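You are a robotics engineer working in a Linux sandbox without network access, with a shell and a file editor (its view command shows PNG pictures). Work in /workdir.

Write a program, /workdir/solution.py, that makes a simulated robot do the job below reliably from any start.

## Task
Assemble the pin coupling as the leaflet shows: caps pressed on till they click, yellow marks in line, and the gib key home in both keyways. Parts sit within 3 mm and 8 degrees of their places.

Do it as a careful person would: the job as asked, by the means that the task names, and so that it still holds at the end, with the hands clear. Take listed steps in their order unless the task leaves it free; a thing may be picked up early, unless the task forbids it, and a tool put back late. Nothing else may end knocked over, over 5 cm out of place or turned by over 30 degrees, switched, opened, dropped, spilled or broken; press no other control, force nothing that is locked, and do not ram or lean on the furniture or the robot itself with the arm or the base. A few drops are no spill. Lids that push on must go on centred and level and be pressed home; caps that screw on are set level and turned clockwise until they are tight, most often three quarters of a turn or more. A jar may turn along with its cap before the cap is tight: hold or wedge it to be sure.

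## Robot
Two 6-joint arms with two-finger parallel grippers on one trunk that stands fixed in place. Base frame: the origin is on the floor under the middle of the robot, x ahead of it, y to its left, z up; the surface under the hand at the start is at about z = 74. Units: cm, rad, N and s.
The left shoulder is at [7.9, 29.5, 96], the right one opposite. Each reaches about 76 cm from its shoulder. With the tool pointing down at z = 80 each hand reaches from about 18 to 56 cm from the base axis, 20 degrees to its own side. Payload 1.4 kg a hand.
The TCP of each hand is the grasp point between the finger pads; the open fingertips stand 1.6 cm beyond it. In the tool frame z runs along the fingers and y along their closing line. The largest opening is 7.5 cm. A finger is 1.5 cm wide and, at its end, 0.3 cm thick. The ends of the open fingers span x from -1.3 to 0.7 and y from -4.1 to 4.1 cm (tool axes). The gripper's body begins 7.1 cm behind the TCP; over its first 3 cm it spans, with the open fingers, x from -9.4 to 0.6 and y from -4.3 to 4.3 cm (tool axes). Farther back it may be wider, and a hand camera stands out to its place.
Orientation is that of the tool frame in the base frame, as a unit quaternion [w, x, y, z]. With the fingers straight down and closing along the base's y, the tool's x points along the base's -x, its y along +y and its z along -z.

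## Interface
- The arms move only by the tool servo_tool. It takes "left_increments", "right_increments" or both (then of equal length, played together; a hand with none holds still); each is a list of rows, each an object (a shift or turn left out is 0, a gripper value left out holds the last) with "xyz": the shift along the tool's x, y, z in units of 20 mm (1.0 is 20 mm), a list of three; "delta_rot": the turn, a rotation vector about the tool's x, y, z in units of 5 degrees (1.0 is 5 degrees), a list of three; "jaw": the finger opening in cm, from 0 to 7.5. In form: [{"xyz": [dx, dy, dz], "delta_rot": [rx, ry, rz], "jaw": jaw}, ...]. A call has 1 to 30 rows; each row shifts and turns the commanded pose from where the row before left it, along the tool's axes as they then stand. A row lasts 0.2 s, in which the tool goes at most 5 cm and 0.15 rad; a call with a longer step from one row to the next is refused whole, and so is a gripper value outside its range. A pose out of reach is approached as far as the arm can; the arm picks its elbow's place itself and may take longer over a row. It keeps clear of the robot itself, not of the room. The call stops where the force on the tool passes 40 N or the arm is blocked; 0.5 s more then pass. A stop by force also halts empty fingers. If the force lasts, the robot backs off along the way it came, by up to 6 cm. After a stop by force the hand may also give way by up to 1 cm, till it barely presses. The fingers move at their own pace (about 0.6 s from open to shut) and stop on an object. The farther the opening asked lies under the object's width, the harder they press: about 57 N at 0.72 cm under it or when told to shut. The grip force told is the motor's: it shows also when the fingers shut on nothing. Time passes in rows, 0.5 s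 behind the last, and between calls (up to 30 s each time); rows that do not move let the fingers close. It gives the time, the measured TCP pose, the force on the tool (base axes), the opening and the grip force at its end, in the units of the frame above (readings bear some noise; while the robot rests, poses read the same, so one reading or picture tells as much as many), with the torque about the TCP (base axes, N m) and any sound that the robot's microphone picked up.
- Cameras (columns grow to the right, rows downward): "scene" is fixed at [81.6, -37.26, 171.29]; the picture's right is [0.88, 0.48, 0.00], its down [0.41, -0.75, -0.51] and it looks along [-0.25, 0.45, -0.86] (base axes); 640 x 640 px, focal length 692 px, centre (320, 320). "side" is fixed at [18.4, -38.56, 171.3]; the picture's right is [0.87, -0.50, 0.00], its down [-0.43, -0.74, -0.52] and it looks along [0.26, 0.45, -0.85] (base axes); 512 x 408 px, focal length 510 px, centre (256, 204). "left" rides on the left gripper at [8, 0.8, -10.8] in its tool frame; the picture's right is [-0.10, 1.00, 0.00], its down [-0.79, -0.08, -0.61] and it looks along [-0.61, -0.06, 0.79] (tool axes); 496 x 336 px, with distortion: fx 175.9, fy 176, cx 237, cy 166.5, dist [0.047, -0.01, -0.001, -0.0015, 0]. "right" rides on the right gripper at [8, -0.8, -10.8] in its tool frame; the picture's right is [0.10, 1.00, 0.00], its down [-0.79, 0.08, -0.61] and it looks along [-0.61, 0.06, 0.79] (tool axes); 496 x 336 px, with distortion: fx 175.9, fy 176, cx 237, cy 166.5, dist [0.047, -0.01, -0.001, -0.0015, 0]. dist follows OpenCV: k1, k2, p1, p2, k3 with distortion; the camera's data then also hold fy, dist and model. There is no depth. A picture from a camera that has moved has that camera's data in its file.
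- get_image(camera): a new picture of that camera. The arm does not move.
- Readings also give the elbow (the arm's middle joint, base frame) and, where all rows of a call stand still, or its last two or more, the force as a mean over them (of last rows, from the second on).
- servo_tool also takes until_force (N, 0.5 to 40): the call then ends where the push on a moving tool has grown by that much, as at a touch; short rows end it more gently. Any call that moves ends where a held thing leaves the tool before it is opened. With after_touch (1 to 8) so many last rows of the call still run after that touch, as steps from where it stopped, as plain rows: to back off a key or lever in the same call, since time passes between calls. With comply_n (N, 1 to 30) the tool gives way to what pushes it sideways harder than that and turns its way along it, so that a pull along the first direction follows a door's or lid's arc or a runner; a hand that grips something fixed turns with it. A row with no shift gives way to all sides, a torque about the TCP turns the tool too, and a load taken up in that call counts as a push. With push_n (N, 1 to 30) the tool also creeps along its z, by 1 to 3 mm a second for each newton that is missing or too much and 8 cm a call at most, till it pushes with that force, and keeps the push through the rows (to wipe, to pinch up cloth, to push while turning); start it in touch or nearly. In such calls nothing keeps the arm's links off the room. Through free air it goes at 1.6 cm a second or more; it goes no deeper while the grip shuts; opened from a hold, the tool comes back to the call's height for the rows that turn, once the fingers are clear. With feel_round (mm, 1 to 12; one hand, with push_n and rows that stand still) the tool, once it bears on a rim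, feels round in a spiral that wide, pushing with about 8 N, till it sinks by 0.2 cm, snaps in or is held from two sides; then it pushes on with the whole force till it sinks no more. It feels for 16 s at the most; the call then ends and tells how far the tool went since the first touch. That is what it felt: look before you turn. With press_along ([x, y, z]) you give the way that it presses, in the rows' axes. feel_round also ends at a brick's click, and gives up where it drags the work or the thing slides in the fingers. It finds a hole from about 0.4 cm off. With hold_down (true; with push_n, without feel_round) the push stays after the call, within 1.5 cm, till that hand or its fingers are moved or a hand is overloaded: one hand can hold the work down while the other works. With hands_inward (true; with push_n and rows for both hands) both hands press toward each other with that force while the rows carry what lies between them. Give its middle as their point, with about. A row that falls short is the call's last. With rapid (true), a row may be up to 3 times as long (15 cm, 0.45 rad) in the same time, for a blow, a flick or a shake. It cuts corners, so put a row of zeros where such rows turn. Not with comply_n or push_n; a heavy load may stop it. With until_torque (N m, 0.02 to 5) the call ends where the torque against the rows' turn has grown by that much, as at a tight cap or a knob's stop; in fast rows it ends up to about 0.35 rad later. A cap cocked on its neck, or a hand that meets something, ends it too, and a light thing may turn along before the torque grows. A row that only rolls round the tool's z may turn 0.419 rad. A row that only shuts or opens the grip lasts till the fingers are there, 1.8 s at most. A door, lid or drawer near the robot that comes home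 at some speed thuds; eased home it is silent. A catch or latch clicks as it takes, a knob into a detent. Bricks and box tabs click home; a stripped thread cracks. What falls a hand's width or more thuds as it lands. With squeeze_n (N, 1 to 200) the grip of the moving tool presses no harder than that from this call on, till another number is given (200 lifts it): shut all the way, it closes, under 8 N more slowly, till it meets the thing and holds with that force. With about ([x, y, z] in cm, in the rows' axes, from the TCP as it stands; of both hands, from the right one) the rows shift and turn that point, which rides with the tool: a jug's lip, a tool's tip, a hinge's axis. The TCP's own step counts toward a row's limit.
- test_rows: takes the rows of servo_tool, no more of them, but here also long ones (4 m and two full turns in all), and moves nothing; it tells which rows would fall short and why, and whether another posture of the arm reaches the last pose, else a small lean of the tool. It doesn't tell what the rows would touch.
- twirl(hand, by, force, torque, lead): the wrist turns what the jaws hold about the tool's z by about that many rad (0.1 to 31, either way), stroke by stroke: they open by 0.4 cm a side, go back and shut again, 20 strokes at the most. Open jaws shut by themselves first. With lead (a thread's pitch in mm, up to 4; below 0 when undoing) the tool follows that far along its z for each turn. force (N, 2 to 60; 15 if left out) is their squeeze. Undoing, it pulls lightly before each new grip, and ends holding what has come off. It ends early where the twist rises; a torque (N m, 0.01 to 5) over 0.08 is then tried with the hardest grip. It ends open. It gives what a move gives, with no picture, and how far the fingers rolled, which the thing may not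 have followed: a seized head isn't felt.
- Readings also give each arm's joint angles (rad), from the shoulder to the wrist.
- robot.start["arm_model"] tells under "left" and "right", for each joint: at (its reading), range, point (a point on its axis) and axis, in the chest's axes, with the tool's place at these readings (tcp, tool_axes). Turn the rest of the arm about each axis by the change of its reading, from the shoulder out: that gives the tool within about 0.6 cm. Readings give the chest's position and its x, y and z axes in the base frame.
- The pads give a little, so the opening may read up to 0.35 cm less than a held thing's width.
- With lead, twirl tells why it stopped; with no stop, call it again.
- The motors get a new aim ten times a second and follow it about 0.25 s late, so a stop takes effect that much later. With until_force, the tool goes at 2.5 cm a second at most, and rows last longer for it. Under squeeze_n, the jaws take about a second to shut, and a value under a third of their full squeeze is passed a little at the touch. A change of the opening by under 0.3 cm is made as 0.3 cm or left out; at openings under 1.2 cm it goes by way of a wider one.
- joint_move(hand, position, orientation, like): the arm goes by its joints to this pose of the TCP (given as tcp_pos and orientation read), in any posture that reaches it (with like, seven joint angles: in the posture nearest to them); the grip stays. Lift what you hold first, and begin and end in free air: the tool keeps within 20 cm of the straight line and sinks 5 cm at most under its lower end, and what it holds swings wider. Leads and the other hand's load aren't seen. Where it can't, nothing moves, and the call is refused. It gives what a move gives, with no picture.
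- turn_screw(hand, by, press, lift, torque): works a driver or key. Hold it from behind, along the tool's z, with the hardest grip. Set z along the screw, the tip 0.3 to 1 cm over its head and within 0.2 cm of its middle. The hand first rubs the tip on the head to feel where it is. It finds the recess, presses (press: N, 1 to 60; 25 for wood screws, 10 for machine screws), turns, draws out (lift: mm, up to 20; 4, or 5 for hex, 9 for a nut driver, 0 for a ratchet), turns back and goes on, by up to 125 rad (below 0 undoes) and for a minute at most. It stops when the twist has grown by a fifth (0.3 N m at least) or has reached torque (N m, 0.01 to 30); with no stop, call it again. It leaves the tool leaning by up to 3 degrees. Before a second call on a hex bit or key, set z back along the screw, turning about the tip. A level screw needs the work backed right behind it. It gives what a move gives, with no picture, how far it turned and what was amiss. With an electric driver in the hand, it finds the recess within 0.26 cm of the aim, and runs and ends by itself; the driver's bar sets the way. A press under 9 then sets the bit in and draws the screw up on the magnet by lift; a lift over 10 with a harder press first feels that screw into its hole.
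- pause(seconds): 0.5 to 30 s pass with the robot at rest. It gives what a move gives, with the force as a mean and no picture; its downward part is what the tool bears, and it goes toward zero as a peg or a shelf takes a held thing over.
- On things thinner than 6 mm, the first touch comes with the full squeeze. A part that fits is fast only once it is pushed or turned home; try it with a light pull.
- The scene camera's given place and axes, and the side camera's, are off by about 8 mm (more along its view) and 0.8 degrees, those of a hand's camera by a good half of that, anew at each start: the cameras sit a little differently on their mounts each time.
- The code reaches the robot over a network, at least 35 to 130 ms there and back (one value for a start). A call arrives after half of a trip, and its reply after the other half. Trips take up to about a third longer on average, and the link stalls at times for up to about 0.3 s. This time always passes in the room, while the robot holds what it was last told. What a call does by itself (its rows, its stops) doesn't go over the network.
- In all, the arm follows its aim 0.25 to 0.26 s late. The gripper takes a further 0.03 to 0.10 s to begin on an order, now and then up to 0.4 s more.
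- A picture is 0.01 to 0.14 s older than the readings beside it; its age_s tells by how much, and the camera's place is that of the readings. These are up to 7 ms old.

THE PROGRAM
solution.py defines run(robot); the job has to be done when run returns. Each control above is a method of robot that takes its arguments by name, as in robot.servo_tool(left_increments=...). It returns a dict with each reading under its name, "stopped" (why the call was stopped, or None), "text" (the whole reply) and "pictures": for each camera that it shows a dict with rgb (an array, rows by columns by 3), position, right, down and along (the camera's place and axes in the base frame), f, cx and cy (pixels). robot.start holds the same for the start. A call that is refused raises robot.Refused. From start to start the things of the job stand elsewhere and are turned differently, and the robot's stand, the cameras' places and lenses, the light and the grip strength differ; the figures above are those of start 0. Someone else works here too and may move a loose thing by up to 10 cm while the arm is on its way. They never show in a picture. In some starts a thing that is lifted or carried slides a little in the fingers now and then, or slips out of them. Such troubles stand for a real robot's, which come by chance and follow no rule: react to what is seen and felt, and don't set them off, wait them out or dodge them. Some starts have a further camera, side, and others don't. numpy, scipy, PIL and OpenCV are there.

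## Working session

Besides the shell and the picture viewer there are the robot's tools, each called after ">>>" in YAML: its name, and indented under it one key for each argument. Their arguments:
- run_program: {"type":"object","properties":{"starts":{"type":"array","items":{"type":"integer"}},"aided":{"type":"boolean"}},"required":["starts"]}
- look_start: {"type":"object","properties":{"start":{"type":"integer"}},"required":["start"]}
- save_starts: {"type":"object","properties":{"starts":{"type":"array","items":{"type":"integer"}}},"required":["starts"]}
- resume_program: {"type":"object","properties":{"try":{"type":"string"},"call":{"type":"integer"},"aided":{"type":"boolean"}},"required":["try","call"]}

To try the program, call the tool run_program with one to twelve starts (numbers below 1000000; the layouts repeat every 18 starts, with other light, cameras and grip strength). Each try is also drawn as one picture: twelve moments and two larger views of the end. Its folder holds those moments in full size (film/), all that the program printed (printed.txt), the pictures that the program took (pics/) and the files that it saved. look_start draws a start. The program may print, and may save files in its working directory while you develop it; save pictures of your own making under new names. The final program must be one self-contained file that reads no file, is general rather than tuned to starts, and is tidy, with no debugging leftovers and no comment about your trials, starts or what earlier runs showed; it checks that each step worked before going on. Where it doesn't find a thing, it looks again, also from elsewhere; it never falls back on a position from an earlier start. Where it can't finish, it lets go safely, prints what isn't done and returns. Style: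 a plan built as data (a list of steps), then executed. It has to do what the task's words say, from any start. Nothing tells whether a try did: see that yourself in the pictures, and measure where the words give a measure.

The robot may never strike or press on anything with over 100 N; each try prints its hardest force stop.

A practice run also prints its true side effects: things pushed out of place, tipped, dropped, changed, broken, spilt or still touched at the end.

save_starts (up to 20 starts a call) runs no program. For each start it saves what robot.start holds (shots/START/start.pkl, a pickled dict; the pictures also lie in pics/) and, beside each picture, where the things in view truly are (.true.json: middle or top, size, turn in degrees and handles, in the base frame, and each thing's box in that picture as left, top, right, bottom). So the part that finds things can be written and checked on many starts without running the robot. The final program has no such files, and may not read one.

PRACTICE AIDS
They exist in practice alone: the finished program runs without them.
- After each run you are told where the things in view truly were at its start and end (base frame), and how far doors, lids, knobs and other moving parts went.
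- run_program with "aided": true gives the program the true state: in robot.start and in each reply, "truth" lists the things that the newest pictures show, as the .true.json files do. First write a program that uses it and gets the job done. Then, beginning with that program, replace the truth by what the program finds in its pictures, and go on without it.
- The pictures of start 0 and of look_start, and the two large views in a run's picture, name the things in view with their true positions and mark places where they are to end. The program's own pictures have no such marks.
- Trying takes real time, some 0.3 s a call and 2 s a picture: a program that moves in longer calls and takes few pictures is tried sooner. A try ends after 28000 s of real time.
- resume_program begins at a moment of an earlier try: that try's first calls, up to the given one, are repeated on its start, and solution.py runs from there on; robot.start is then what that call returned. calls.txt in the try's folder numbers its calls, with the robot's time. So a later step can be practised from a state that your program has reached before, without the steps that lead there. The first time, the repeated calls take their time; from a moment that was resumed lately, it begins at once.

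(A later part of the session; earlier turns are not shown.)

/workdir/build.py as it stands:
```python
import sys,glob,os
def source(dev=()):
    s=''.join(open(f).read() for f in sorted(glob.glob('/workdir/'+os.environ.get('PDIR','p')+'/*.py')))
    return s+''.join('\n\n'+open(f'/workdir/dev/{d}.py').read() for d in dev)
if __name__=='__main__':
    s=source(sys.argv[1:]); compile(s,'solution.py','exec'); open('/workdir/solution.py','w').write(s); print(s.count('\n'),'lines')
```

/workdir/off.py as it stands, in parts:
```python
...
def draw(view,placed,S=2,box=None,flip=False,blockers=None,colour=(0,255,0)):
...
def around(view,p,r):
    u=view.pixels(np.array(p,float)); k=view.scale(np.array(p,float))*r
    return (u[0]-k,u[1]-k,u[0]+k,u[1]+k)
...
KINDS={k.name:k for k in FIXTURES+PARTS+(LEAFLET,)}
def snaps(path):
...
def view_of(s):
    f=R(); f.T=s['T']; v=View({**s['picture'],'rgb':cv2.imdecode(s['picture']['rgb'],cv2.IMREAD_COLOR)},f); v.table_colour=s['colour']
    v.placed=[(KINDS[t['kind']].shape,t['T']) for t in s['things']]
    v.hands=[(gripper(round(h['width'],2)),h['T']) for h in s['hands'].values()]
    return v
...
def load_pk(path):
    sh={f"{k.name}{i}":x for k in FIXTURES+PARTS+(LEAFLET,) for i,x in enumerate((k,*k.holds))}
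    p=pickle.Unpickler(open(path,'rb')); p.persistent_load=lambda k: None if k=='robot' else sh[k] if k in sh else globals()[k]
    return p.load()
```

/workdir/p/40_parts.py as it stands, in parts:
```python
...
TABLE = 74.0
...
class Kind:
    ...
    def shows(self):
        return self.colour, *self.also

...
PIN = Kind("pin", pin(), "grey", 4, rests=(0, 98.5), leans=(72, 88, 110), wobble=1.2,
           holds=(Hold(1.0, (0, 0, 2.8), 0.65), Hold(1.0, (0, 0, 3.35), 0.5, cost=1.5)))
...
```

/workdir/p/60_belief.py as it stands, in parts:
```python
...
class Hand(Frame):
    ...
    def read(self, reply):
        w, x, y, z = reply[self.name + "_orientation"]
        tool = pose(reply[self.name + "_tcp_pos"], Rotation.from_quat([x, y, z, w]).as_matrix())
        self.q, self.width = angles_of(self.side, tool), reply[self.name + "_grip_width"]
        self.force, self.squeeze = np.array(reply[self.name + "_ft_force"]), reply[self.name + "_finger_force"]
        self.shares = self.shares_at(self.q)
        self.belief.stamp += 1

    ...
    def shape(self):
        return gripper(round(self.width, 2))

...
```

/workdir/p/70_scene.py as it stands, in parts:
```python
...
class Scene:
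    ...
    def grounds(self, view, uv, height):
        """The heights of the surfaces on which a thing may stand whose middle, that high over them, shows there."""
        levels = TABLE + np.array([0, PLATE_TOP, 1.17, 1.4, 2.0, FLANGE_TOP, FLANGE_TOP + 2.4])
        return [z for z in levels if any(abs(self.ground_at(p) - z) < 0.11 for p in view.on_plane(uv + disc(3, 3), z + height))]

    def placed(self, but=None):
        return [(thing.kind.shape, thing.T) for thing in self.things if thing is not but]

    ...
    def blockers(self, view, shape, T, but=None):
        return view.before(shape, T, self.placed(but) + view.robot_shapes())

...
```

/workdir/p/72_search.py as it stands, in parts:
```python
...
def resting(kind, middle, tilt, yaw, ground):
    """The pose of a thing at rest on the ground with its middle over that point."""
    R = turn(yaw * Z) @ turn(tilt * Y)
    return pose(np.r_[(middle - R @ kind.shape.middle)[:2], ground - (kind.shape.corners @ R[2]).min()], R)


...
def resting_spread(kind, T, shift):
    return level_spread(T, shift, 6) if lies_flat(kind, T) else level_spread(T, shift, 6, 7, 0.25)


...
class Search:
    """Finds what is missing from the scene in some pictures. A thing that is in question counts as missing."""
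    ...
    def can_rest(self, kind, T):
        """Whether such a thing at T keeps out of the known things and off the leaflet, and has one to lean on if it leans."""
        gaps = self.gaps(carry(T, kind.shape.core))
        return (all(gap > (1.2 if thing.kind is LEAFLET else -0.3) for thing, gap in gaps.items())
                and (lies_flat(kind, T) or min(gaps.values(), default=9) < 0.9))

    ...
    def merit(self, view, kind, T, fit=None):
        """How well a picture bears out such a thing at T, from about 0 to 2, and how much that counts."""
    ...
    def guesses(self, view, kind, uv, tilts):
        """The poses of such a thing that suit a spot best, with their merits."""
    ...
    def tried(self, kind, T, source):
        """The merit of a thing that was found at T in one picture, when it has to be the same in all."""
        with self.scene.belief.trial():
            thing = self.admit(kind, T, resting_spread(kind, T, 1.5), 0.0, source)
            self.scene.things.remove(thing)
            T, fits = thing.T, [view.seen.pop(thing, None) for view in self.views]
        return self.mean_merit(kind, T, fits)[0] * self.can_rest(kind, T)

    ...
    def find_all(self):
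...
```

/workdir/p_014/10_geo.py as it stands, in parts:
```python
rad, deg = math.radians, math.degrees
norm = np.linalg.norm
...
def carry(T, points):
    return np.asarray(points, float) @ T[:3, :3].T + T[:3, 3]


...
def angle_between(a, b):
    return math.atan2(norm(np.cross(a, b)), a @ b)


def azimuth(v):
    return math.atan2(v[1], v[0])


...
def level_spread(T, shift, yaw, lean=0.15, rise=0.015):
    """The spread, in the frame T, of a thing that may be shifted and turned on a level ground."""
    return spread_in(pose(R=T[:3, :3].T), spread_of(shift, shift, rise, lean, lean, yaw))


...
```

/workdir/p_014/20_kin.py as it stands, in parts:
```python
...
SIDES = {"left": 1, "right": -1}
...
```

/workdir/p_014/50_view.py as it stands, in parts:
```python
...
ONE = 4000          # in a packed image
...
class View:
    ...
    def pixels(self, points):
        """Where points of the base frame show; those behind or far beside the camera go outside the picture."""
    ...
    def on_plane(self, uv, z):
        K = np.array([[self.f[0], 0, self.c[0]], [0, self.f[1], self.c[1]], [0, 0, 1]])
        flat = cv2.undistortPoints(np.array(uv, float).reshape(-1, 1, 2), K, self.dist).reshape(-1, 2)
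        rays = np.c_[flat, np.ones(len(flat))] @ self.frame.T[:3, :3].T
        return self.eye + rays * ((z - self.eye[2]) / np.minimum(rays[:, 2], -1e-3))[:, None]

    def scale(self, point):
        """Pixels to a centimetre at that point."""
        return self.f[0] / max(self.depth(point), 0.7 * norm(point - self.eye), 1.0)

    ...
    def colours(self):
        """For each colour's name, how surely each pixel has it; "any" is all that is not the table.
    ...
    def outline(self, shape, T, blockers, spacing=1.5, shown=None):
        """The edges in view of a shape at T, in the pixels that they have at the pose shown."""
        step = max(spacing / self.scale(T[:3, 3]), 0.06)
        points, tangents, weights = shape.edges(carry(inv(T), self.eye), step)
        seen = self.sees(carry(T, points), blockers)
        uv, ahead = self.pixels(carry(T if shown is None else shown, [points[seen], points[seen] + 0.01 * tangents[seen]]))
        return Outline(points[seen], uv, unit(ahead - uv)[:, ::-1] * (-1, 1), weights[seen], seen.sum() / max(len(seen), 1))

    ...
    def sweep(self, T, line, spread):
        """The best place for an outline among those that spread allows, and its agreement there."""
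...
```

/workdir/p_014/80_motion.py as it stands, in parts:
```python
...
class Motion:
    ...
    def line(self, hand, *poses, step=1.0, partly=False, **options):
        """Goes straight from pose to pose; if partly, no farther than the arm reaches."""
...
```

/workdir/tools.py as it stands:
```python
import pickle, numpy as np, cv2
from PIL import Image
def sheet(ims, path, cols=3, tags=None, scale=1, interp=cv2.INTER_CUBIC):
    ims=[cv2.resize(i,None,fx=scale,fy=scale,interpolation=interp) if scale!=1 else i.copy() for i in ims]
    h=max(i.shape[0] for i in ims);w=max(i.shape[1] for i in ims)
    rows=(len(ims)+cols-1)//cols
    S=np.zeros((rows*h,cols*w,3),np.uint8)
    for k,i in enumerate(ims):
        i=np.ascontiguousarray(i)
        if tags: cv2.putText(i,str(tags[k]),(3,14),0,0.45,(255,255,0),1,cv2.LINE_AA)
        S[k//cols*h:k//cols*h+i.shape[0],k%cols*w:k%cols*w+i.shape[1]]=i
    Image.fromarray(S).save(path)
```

```bash
cd /workdir && cat > t72.py <<'EOF'
from off import *
S,views=load_pk(sys.argv[1]); se=Search(S,views); kind=PIN
f=Search.find
def stop(s,kinds,*a):
    if PIN in kinds: raise KeyError
    f(s,kinds,*a)
Search.find=stop
try: se.find_all()
except KeyError: pass
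p=np.array(eval(sys.argv[2])); ims=[]
for i,v in enumerate(views):
    if not v.shows(v.pixels(p)) or v.scale(p)<4.5: continue
    out=[]
    for tilt in (98.5,72,88,110):
        for m,T in se.guesses(v,kind,v.pixels(p),[tilt]): out.append((round(m,2),tilt,round(deg(angle_between(T[:3,2],Z))),round(deg(azimuth(T[:3,2]))),round(se.tried(kind,T,v),2),T))
    out.sort(key=first,reverse=True)
    print(i,round(v.scale(p),1),[tuple(map(float,o[:5])) for o in out[:5]])
    ims+=[draw(v,[],240,around(v,p,4)),draw(v,[(kind.shape,out[0][5])] if out else [],240,around(v,p,4),blockers=S.placed())]
sheet(ims,'v/a.png',4)
EOF
python3 t72.py v/first_014_start76.pkl "(42.8,7.3,75)"
```

```text
0 6.4 [(1.25, 110.0, 108.0, 156.0, 0.44), (1.18, 72.0, 71.0, -21.0, 0.52), (1.17, 98.5, 99.0, 174.0, 0.94), (1.06, 110.0, 109.0, 52.0, 0.0), (1.05, 72.0, 61.0, -99.0, 0.68)]
5 6.3 [(1.34, 98.5, 99.0, 1.0, 0.0), (1.3, 88.0, 91.0, -15.0, 0.0), (1.28, 110.0, 102.0, -17.0, 0.26), (1.22, 98.5, 99.0, -180.0, 1.0), (1.18, 72.0, 73.0, 165.0, 0.99)]
6 6.2 [(1.28, 110.0, 110.0, -21.0, 0.83), (1.23, 98.5, 99.0, 0.0, 0.89), (1.13, 88.0, 88.0, 1.0, 0.0), (1.1, 72.0, 75.0, -178.0, 1.06), (1.08, 98.5, 98.0, -179.0, 0.98)]
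7 5.6 [(1.38, 72.0, 70.0, -92.0, 0.96), (1.16, 98.5, 99.0, 85.0, 0.0), (0.62, 88.0, 96.0, -111.0, 0.51), (0.48, 88.0, 86.0, -42.0, 0.03), (0.34, 98.5, 98.0, -34.0, 0.84)]
8 6.5 [(1.32, 98.5, 99.0, 35.0, 1.08), (1.3, 110.0, 108.0, 39.0, 1.08), (1.27, 88.0, 88.0, 20.0, 1.1), (1.18, 110.0, 109.0, 12.0, 1.04), (1.16, 88.0, 91.0, 36.0, 1.05)]
12 5.2 [(1.3, 88.0, 93.0, -164.0, 1.03), (1.23, 88.0, 84.0, -100.0, 0.81), (1.1, 72.0, 70.0, -140.0, 0.7), (0.98, 110.0, 110.0, 141.0, 0.0), (0.79, 110.0, 108.0, 160.0, 0.33)]
13 4.9 [(0.88, 98.5, 98.0, 41.0, 0.0), (0.69, 72.0, 62.0, -19.0, 0.0), (0.55, 110.0, 110.0, 161.0, 0.4), (0.54, 110.0, 108.0, 35.0, 0.0), (0.37, 98.5, 98.0, 153.0, 0.29)]
```

View /workdir/v/a.png

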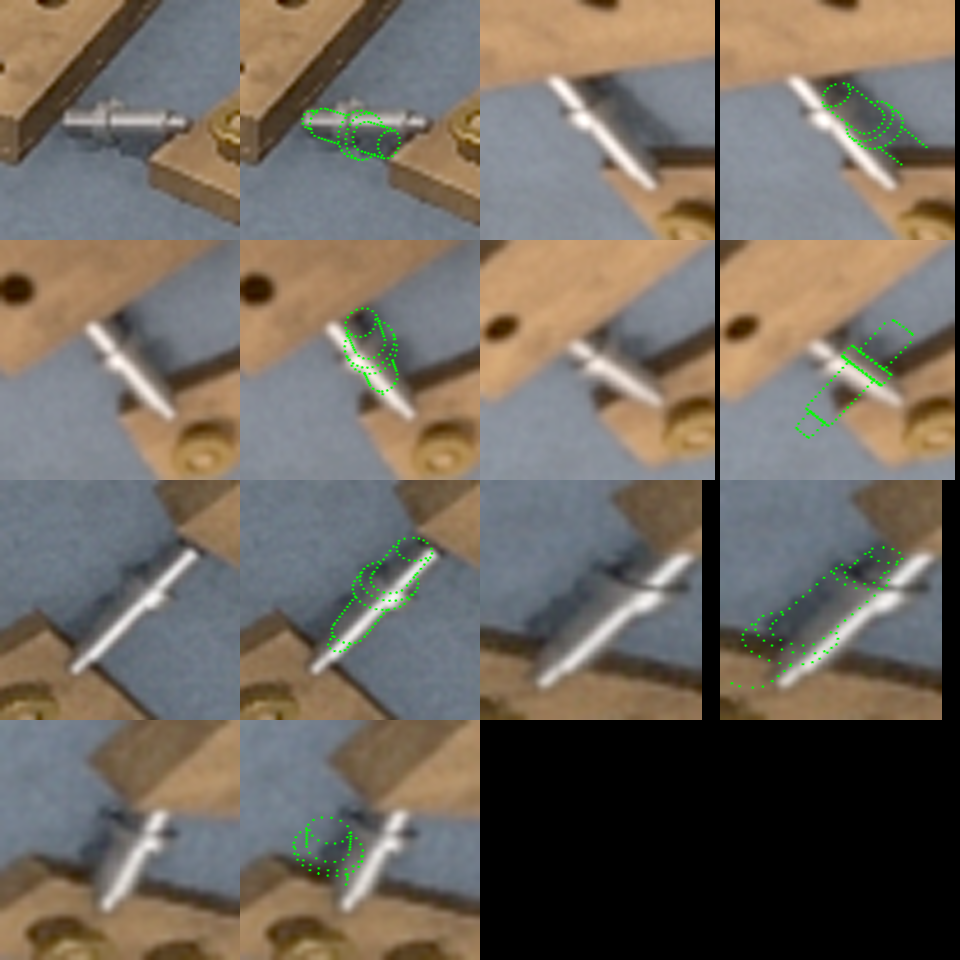

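```bash
cd /workdir && cat > t73.py <<'EOF'
exec(open('t72.py').read().split("p=np.array(eval")[0])
p=np.array(eval(sys.argv[2])); ims=[]
for i in (0,6,8):
    v=views[i]; uv=v.pixels(p); tilt=rad(72); height=carry(resting(kind,np.zeros(3),tilt,0,0),kind.shape.middle)[2]
    print(i,'grounds',S.grounds(v,uv,height),height)
    middle=v.on_plane(uv,TABLE+height)[0]; out=[]
    for yaw in np.radians(np.arange(0,360,10)):
        T=resting(kind,middle,tilt,yaw,TABLE); line=v.outline(kind.shape,T,se.blockers(v,kind,T),3.0)
        T,sc=v.sweep(T,line,level_spread(T,0.25*kind.shape.radius+0.2,0))
        fit=v.fit(kind.shape,T,resting_spread(kind,T,0.4),se.blockers(v,kind,T))
        out.append((round(deg(yaw)),round(sc,2),round(line.share,2),round(fit.rate,2),round(se.merit(v,kind,fit.T,fit)[0],2),se.can_rest(kind,fit.T),round(se.tried(kind,fit.T,v),2),fit.T))
    for o in sorted(out,key=lambda o:-o[1])[:4]+out[1:5]: print([float(x) for x in o[:-1]],carry(o[-1],kind.shape.middle))
    ims+=[draw(v,[(kind.shape,o[-1])],240,around(v,p,4),blockers=S.placed()) for o in out[1:5]]
sheet(ims,'v/a.png',4)
EOF
python3 t73.py v/first_014_start76.pkl "(42.8,7.3,75)"
```

```text
0 grounds [np.float64(74.0)] 1.1708164954912086
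[340.0, 0.25, 1.0, 0.41, 1.18, 1.0, 0.52] [42.67  6.62 75.05]
[260.0, 0.24, 1.0, 0.17, 1.05, 1.0, 0.68] [44.08  6.96 75.38]
[330.0, 0.24, 1.0, 0.4, 1.19, 1.0, 0.53] [42.44  6.55 75.1 ]
[250.0, 0.22, 1.0, 0.32, 1.17, 1.0, 0.2] [43.57  6.74 75.19]
[10.0, 0.06, 1.0, 0.17, 1.04, 1.0, 0.0] [42.33  7.93 75.31]
[20.0, 0.0, 1.0, 0.1, 0.14, 1.0, 0.15] [42.23  8.84 75.48]
[30.0, -0.06, 1.0, 0.38, 0.23, 1.0, -0.0] [45.11  6.2  75.16]
[40.0, 0.05, 1.0, 0.33, 0.24, 1.0, -0.0] [45.13  6.05 75.23]
6 grounds [np.float64(74.0)] 1.1708164954912086
[260.0, 0.36, 1.0, 0.36, 0.29, 0.0, 0.83] [43.28  6.61 75.24]
[170.0, 0.27, 0.93, 0.38, 1.21, 1.0, 1.08] [42.68  8.06 75.16]
[160.0, 0.24, 0.93, 0.33, 0.48, 1.0, 0.0] [43.04  8.43 75.12]
[10.0, 0.23, 0.8, 0.17, 1.17, 1.0, 0.0] [41.72  8.27 75.48]
[10.0, 0.23, 0.8, 0.17, 1.17, 1.0, 0.0] [41.72  8.27 75.48]
[20.0, 0.18, 0.8, 0.25, 1.14, 0.0, 0.0] [41.14  8.15 75.3 ]
[30.0, 0.11, 0.81, 0.0, -0.17, 0.0, 0.0] [41.41  6.03 75.29]
[40.0, 0.12, 0.93, 0.03, -0.13, 1.0, 0.1] [42.07  5.8  75.12]
8 grounds [np.float64(74.0)] 1.1708164954912086
[220.0, 0.32, 1.0, 0.36, 1.11, 1.0, 0.0] [42.77  6.74 75.21]
[230.0, 0.32, 1.0, 0.41, 1.21, 0.0, 0.0] [43.63  7.05 75.2 ]
[0.0, 0.29, 1.0, 0.42, 0.22, 0.0, 0.0] [40.87  8.88 75.13]
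[210.0, 0.26, 1.0, 0.3, 1.07, 1.0, 0.0] [42.85  6.87 75.12]
[10.0, 0.17, 1.0, 0.11, -0.22, 1.0, 0.0] [42.75  8.36 75.46]
[20.0, 0.17, 1.0, 0.25, 1.2, 1.0, 0.0] [42.85  7.56 74.82]
[30.0, 0.18, 1.0, 0.25, 0.65, 1.0, 0.78] [42.3   6.5  75.12]
[40.0, 0.16, 1.0, 0.23, 0.98, 1.0, 0.84] [42.19  6.54 75.05]
```

View /workdir/v/a.png

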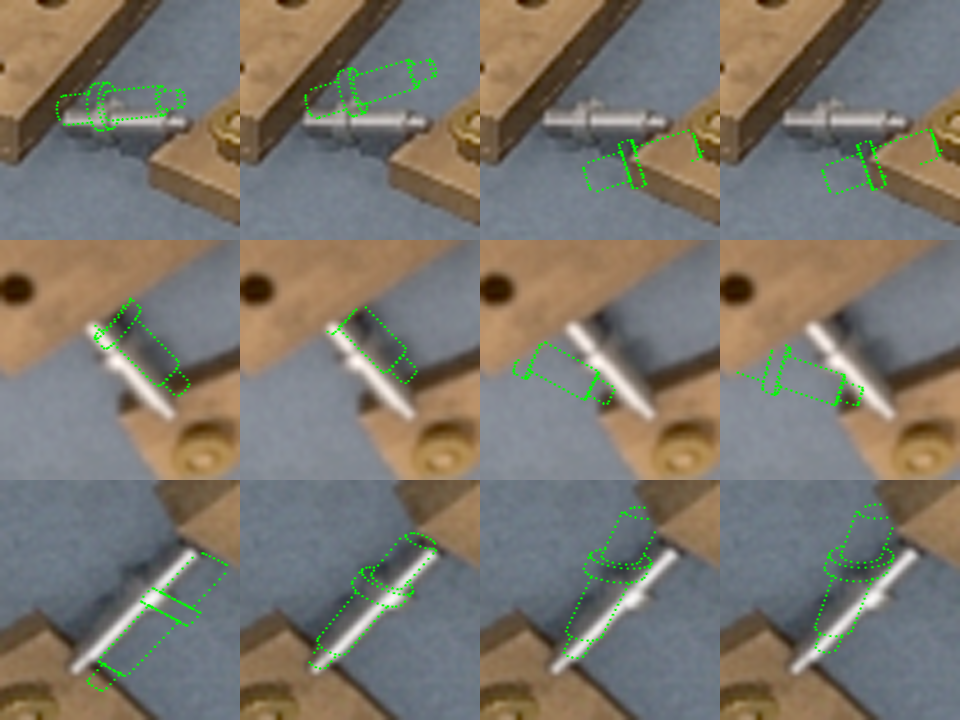

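```bash
cd /workdir && cat > t74.py <<'EOF'
from off import *
def maps(v,p,r=4,S=160):
    x0,y0,x1,y1=[int(x) for x in around(v,p,r)]; x0,y0=max(x0,0),max(y0,0)
    def im(a): 
        a=np.clip(a[y0:y1,x0:x1]*255,0,255).astype(np.uint8); k=S/max(a.shape[:2])
        return np.dstack([cv2.resize(a,None,fx=k,fy=k,interpolation=cv2.INTER_CUBIC)]*3)
    return [draw(v,[],S,around(v,p,r)),im(v.colours['any']/ONE),im(v.colours['warmth']/ONE*2+.3),im(v.colours['grey']/ONE)]
if __name__=='__main__':
    ims=[]
    for path,p,ids in (('first_014_start76',(42.8,7.3,75),(0,5,6,8)),('first_014_start73',(59.2,2.3,74.9),None)):
        S,views=load_pk(f'v/{path}.pkl'); p=np.array(p)
        ids=ids or sorted([i for i,v in enumerate(views) if v.shows(v.pixels(p))],key=lambda i:-views[i].scale(p))[:6]
        for i in ids: ims+=maps(views[i],p)
    sheet(ims,'v/a.png',8)
EOF
python3 t74.py
```

```text
(no output)
```

View /workdir/v/a.png

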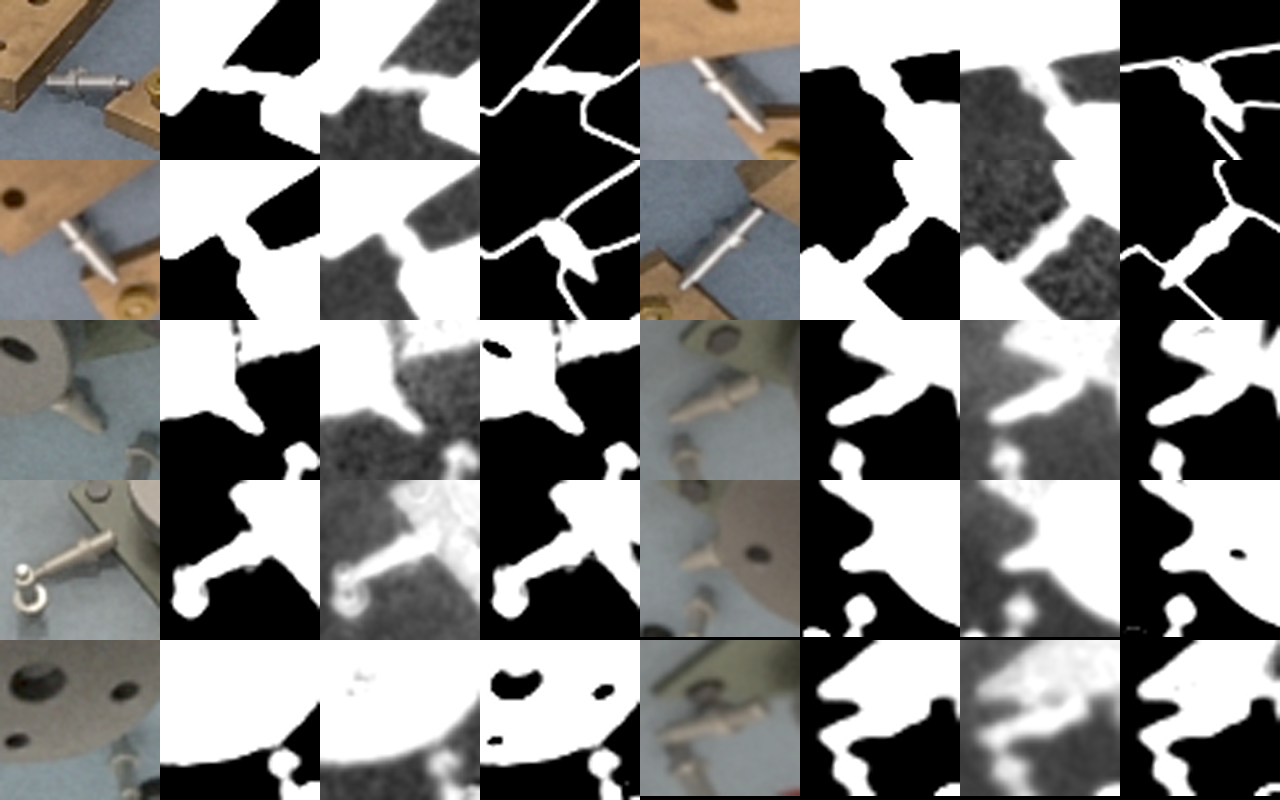

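```bash
cd /workdir && cat > t75.py <<'EOF'
from off import *
from t74 import maps
ims=[];tags=[]
for run in ('014_start79','014_start83','014_start85','014_start84','014_start73','014_start76'):
    ss=snaps('runs/'+run); got={}
    for s in ss:
        for t in s['things']:
            if t['wanted'] and t['state']=='loose' and abs(t['T'][2,2])<.8 and s['camera'] in SIDES and t['fit']:
                k=KINDS[t['kind']]; p=carry(t['T'],k.shape.middle); d=norm(p-s['T'][:3,3])
                if d<22: got.setdefault((t['kind'],tuple((p/4).round())),[]).append((s,p,k))
    for key,l in list(got.items())[:4]:
        s,p,k=l[0]; v=view_of(s); m=maps(v,p,4,160)
        x0,y0,x1,y1=[int(x) for x in around(v,p,4)]; x0,y0=max(x0,0),max(y0,0); a=np.clip(v.colours[k.colour][y0:y1,x0:x1]/ONE*255,0,255).astype(np.uint8); kk=160/max(a.shape)
        ims+=[m[0],np.dstack([cv2.resize(a,None,fx=kk,fy=kk)]*3)]; tags+=[f"{run[-2:]} {s['n']} {k.name[:4]}",'']
    del ss
sheet(ims,'v/a.png',8,tags)
EOF
python3 t75.py
```

```text
(no output)
```

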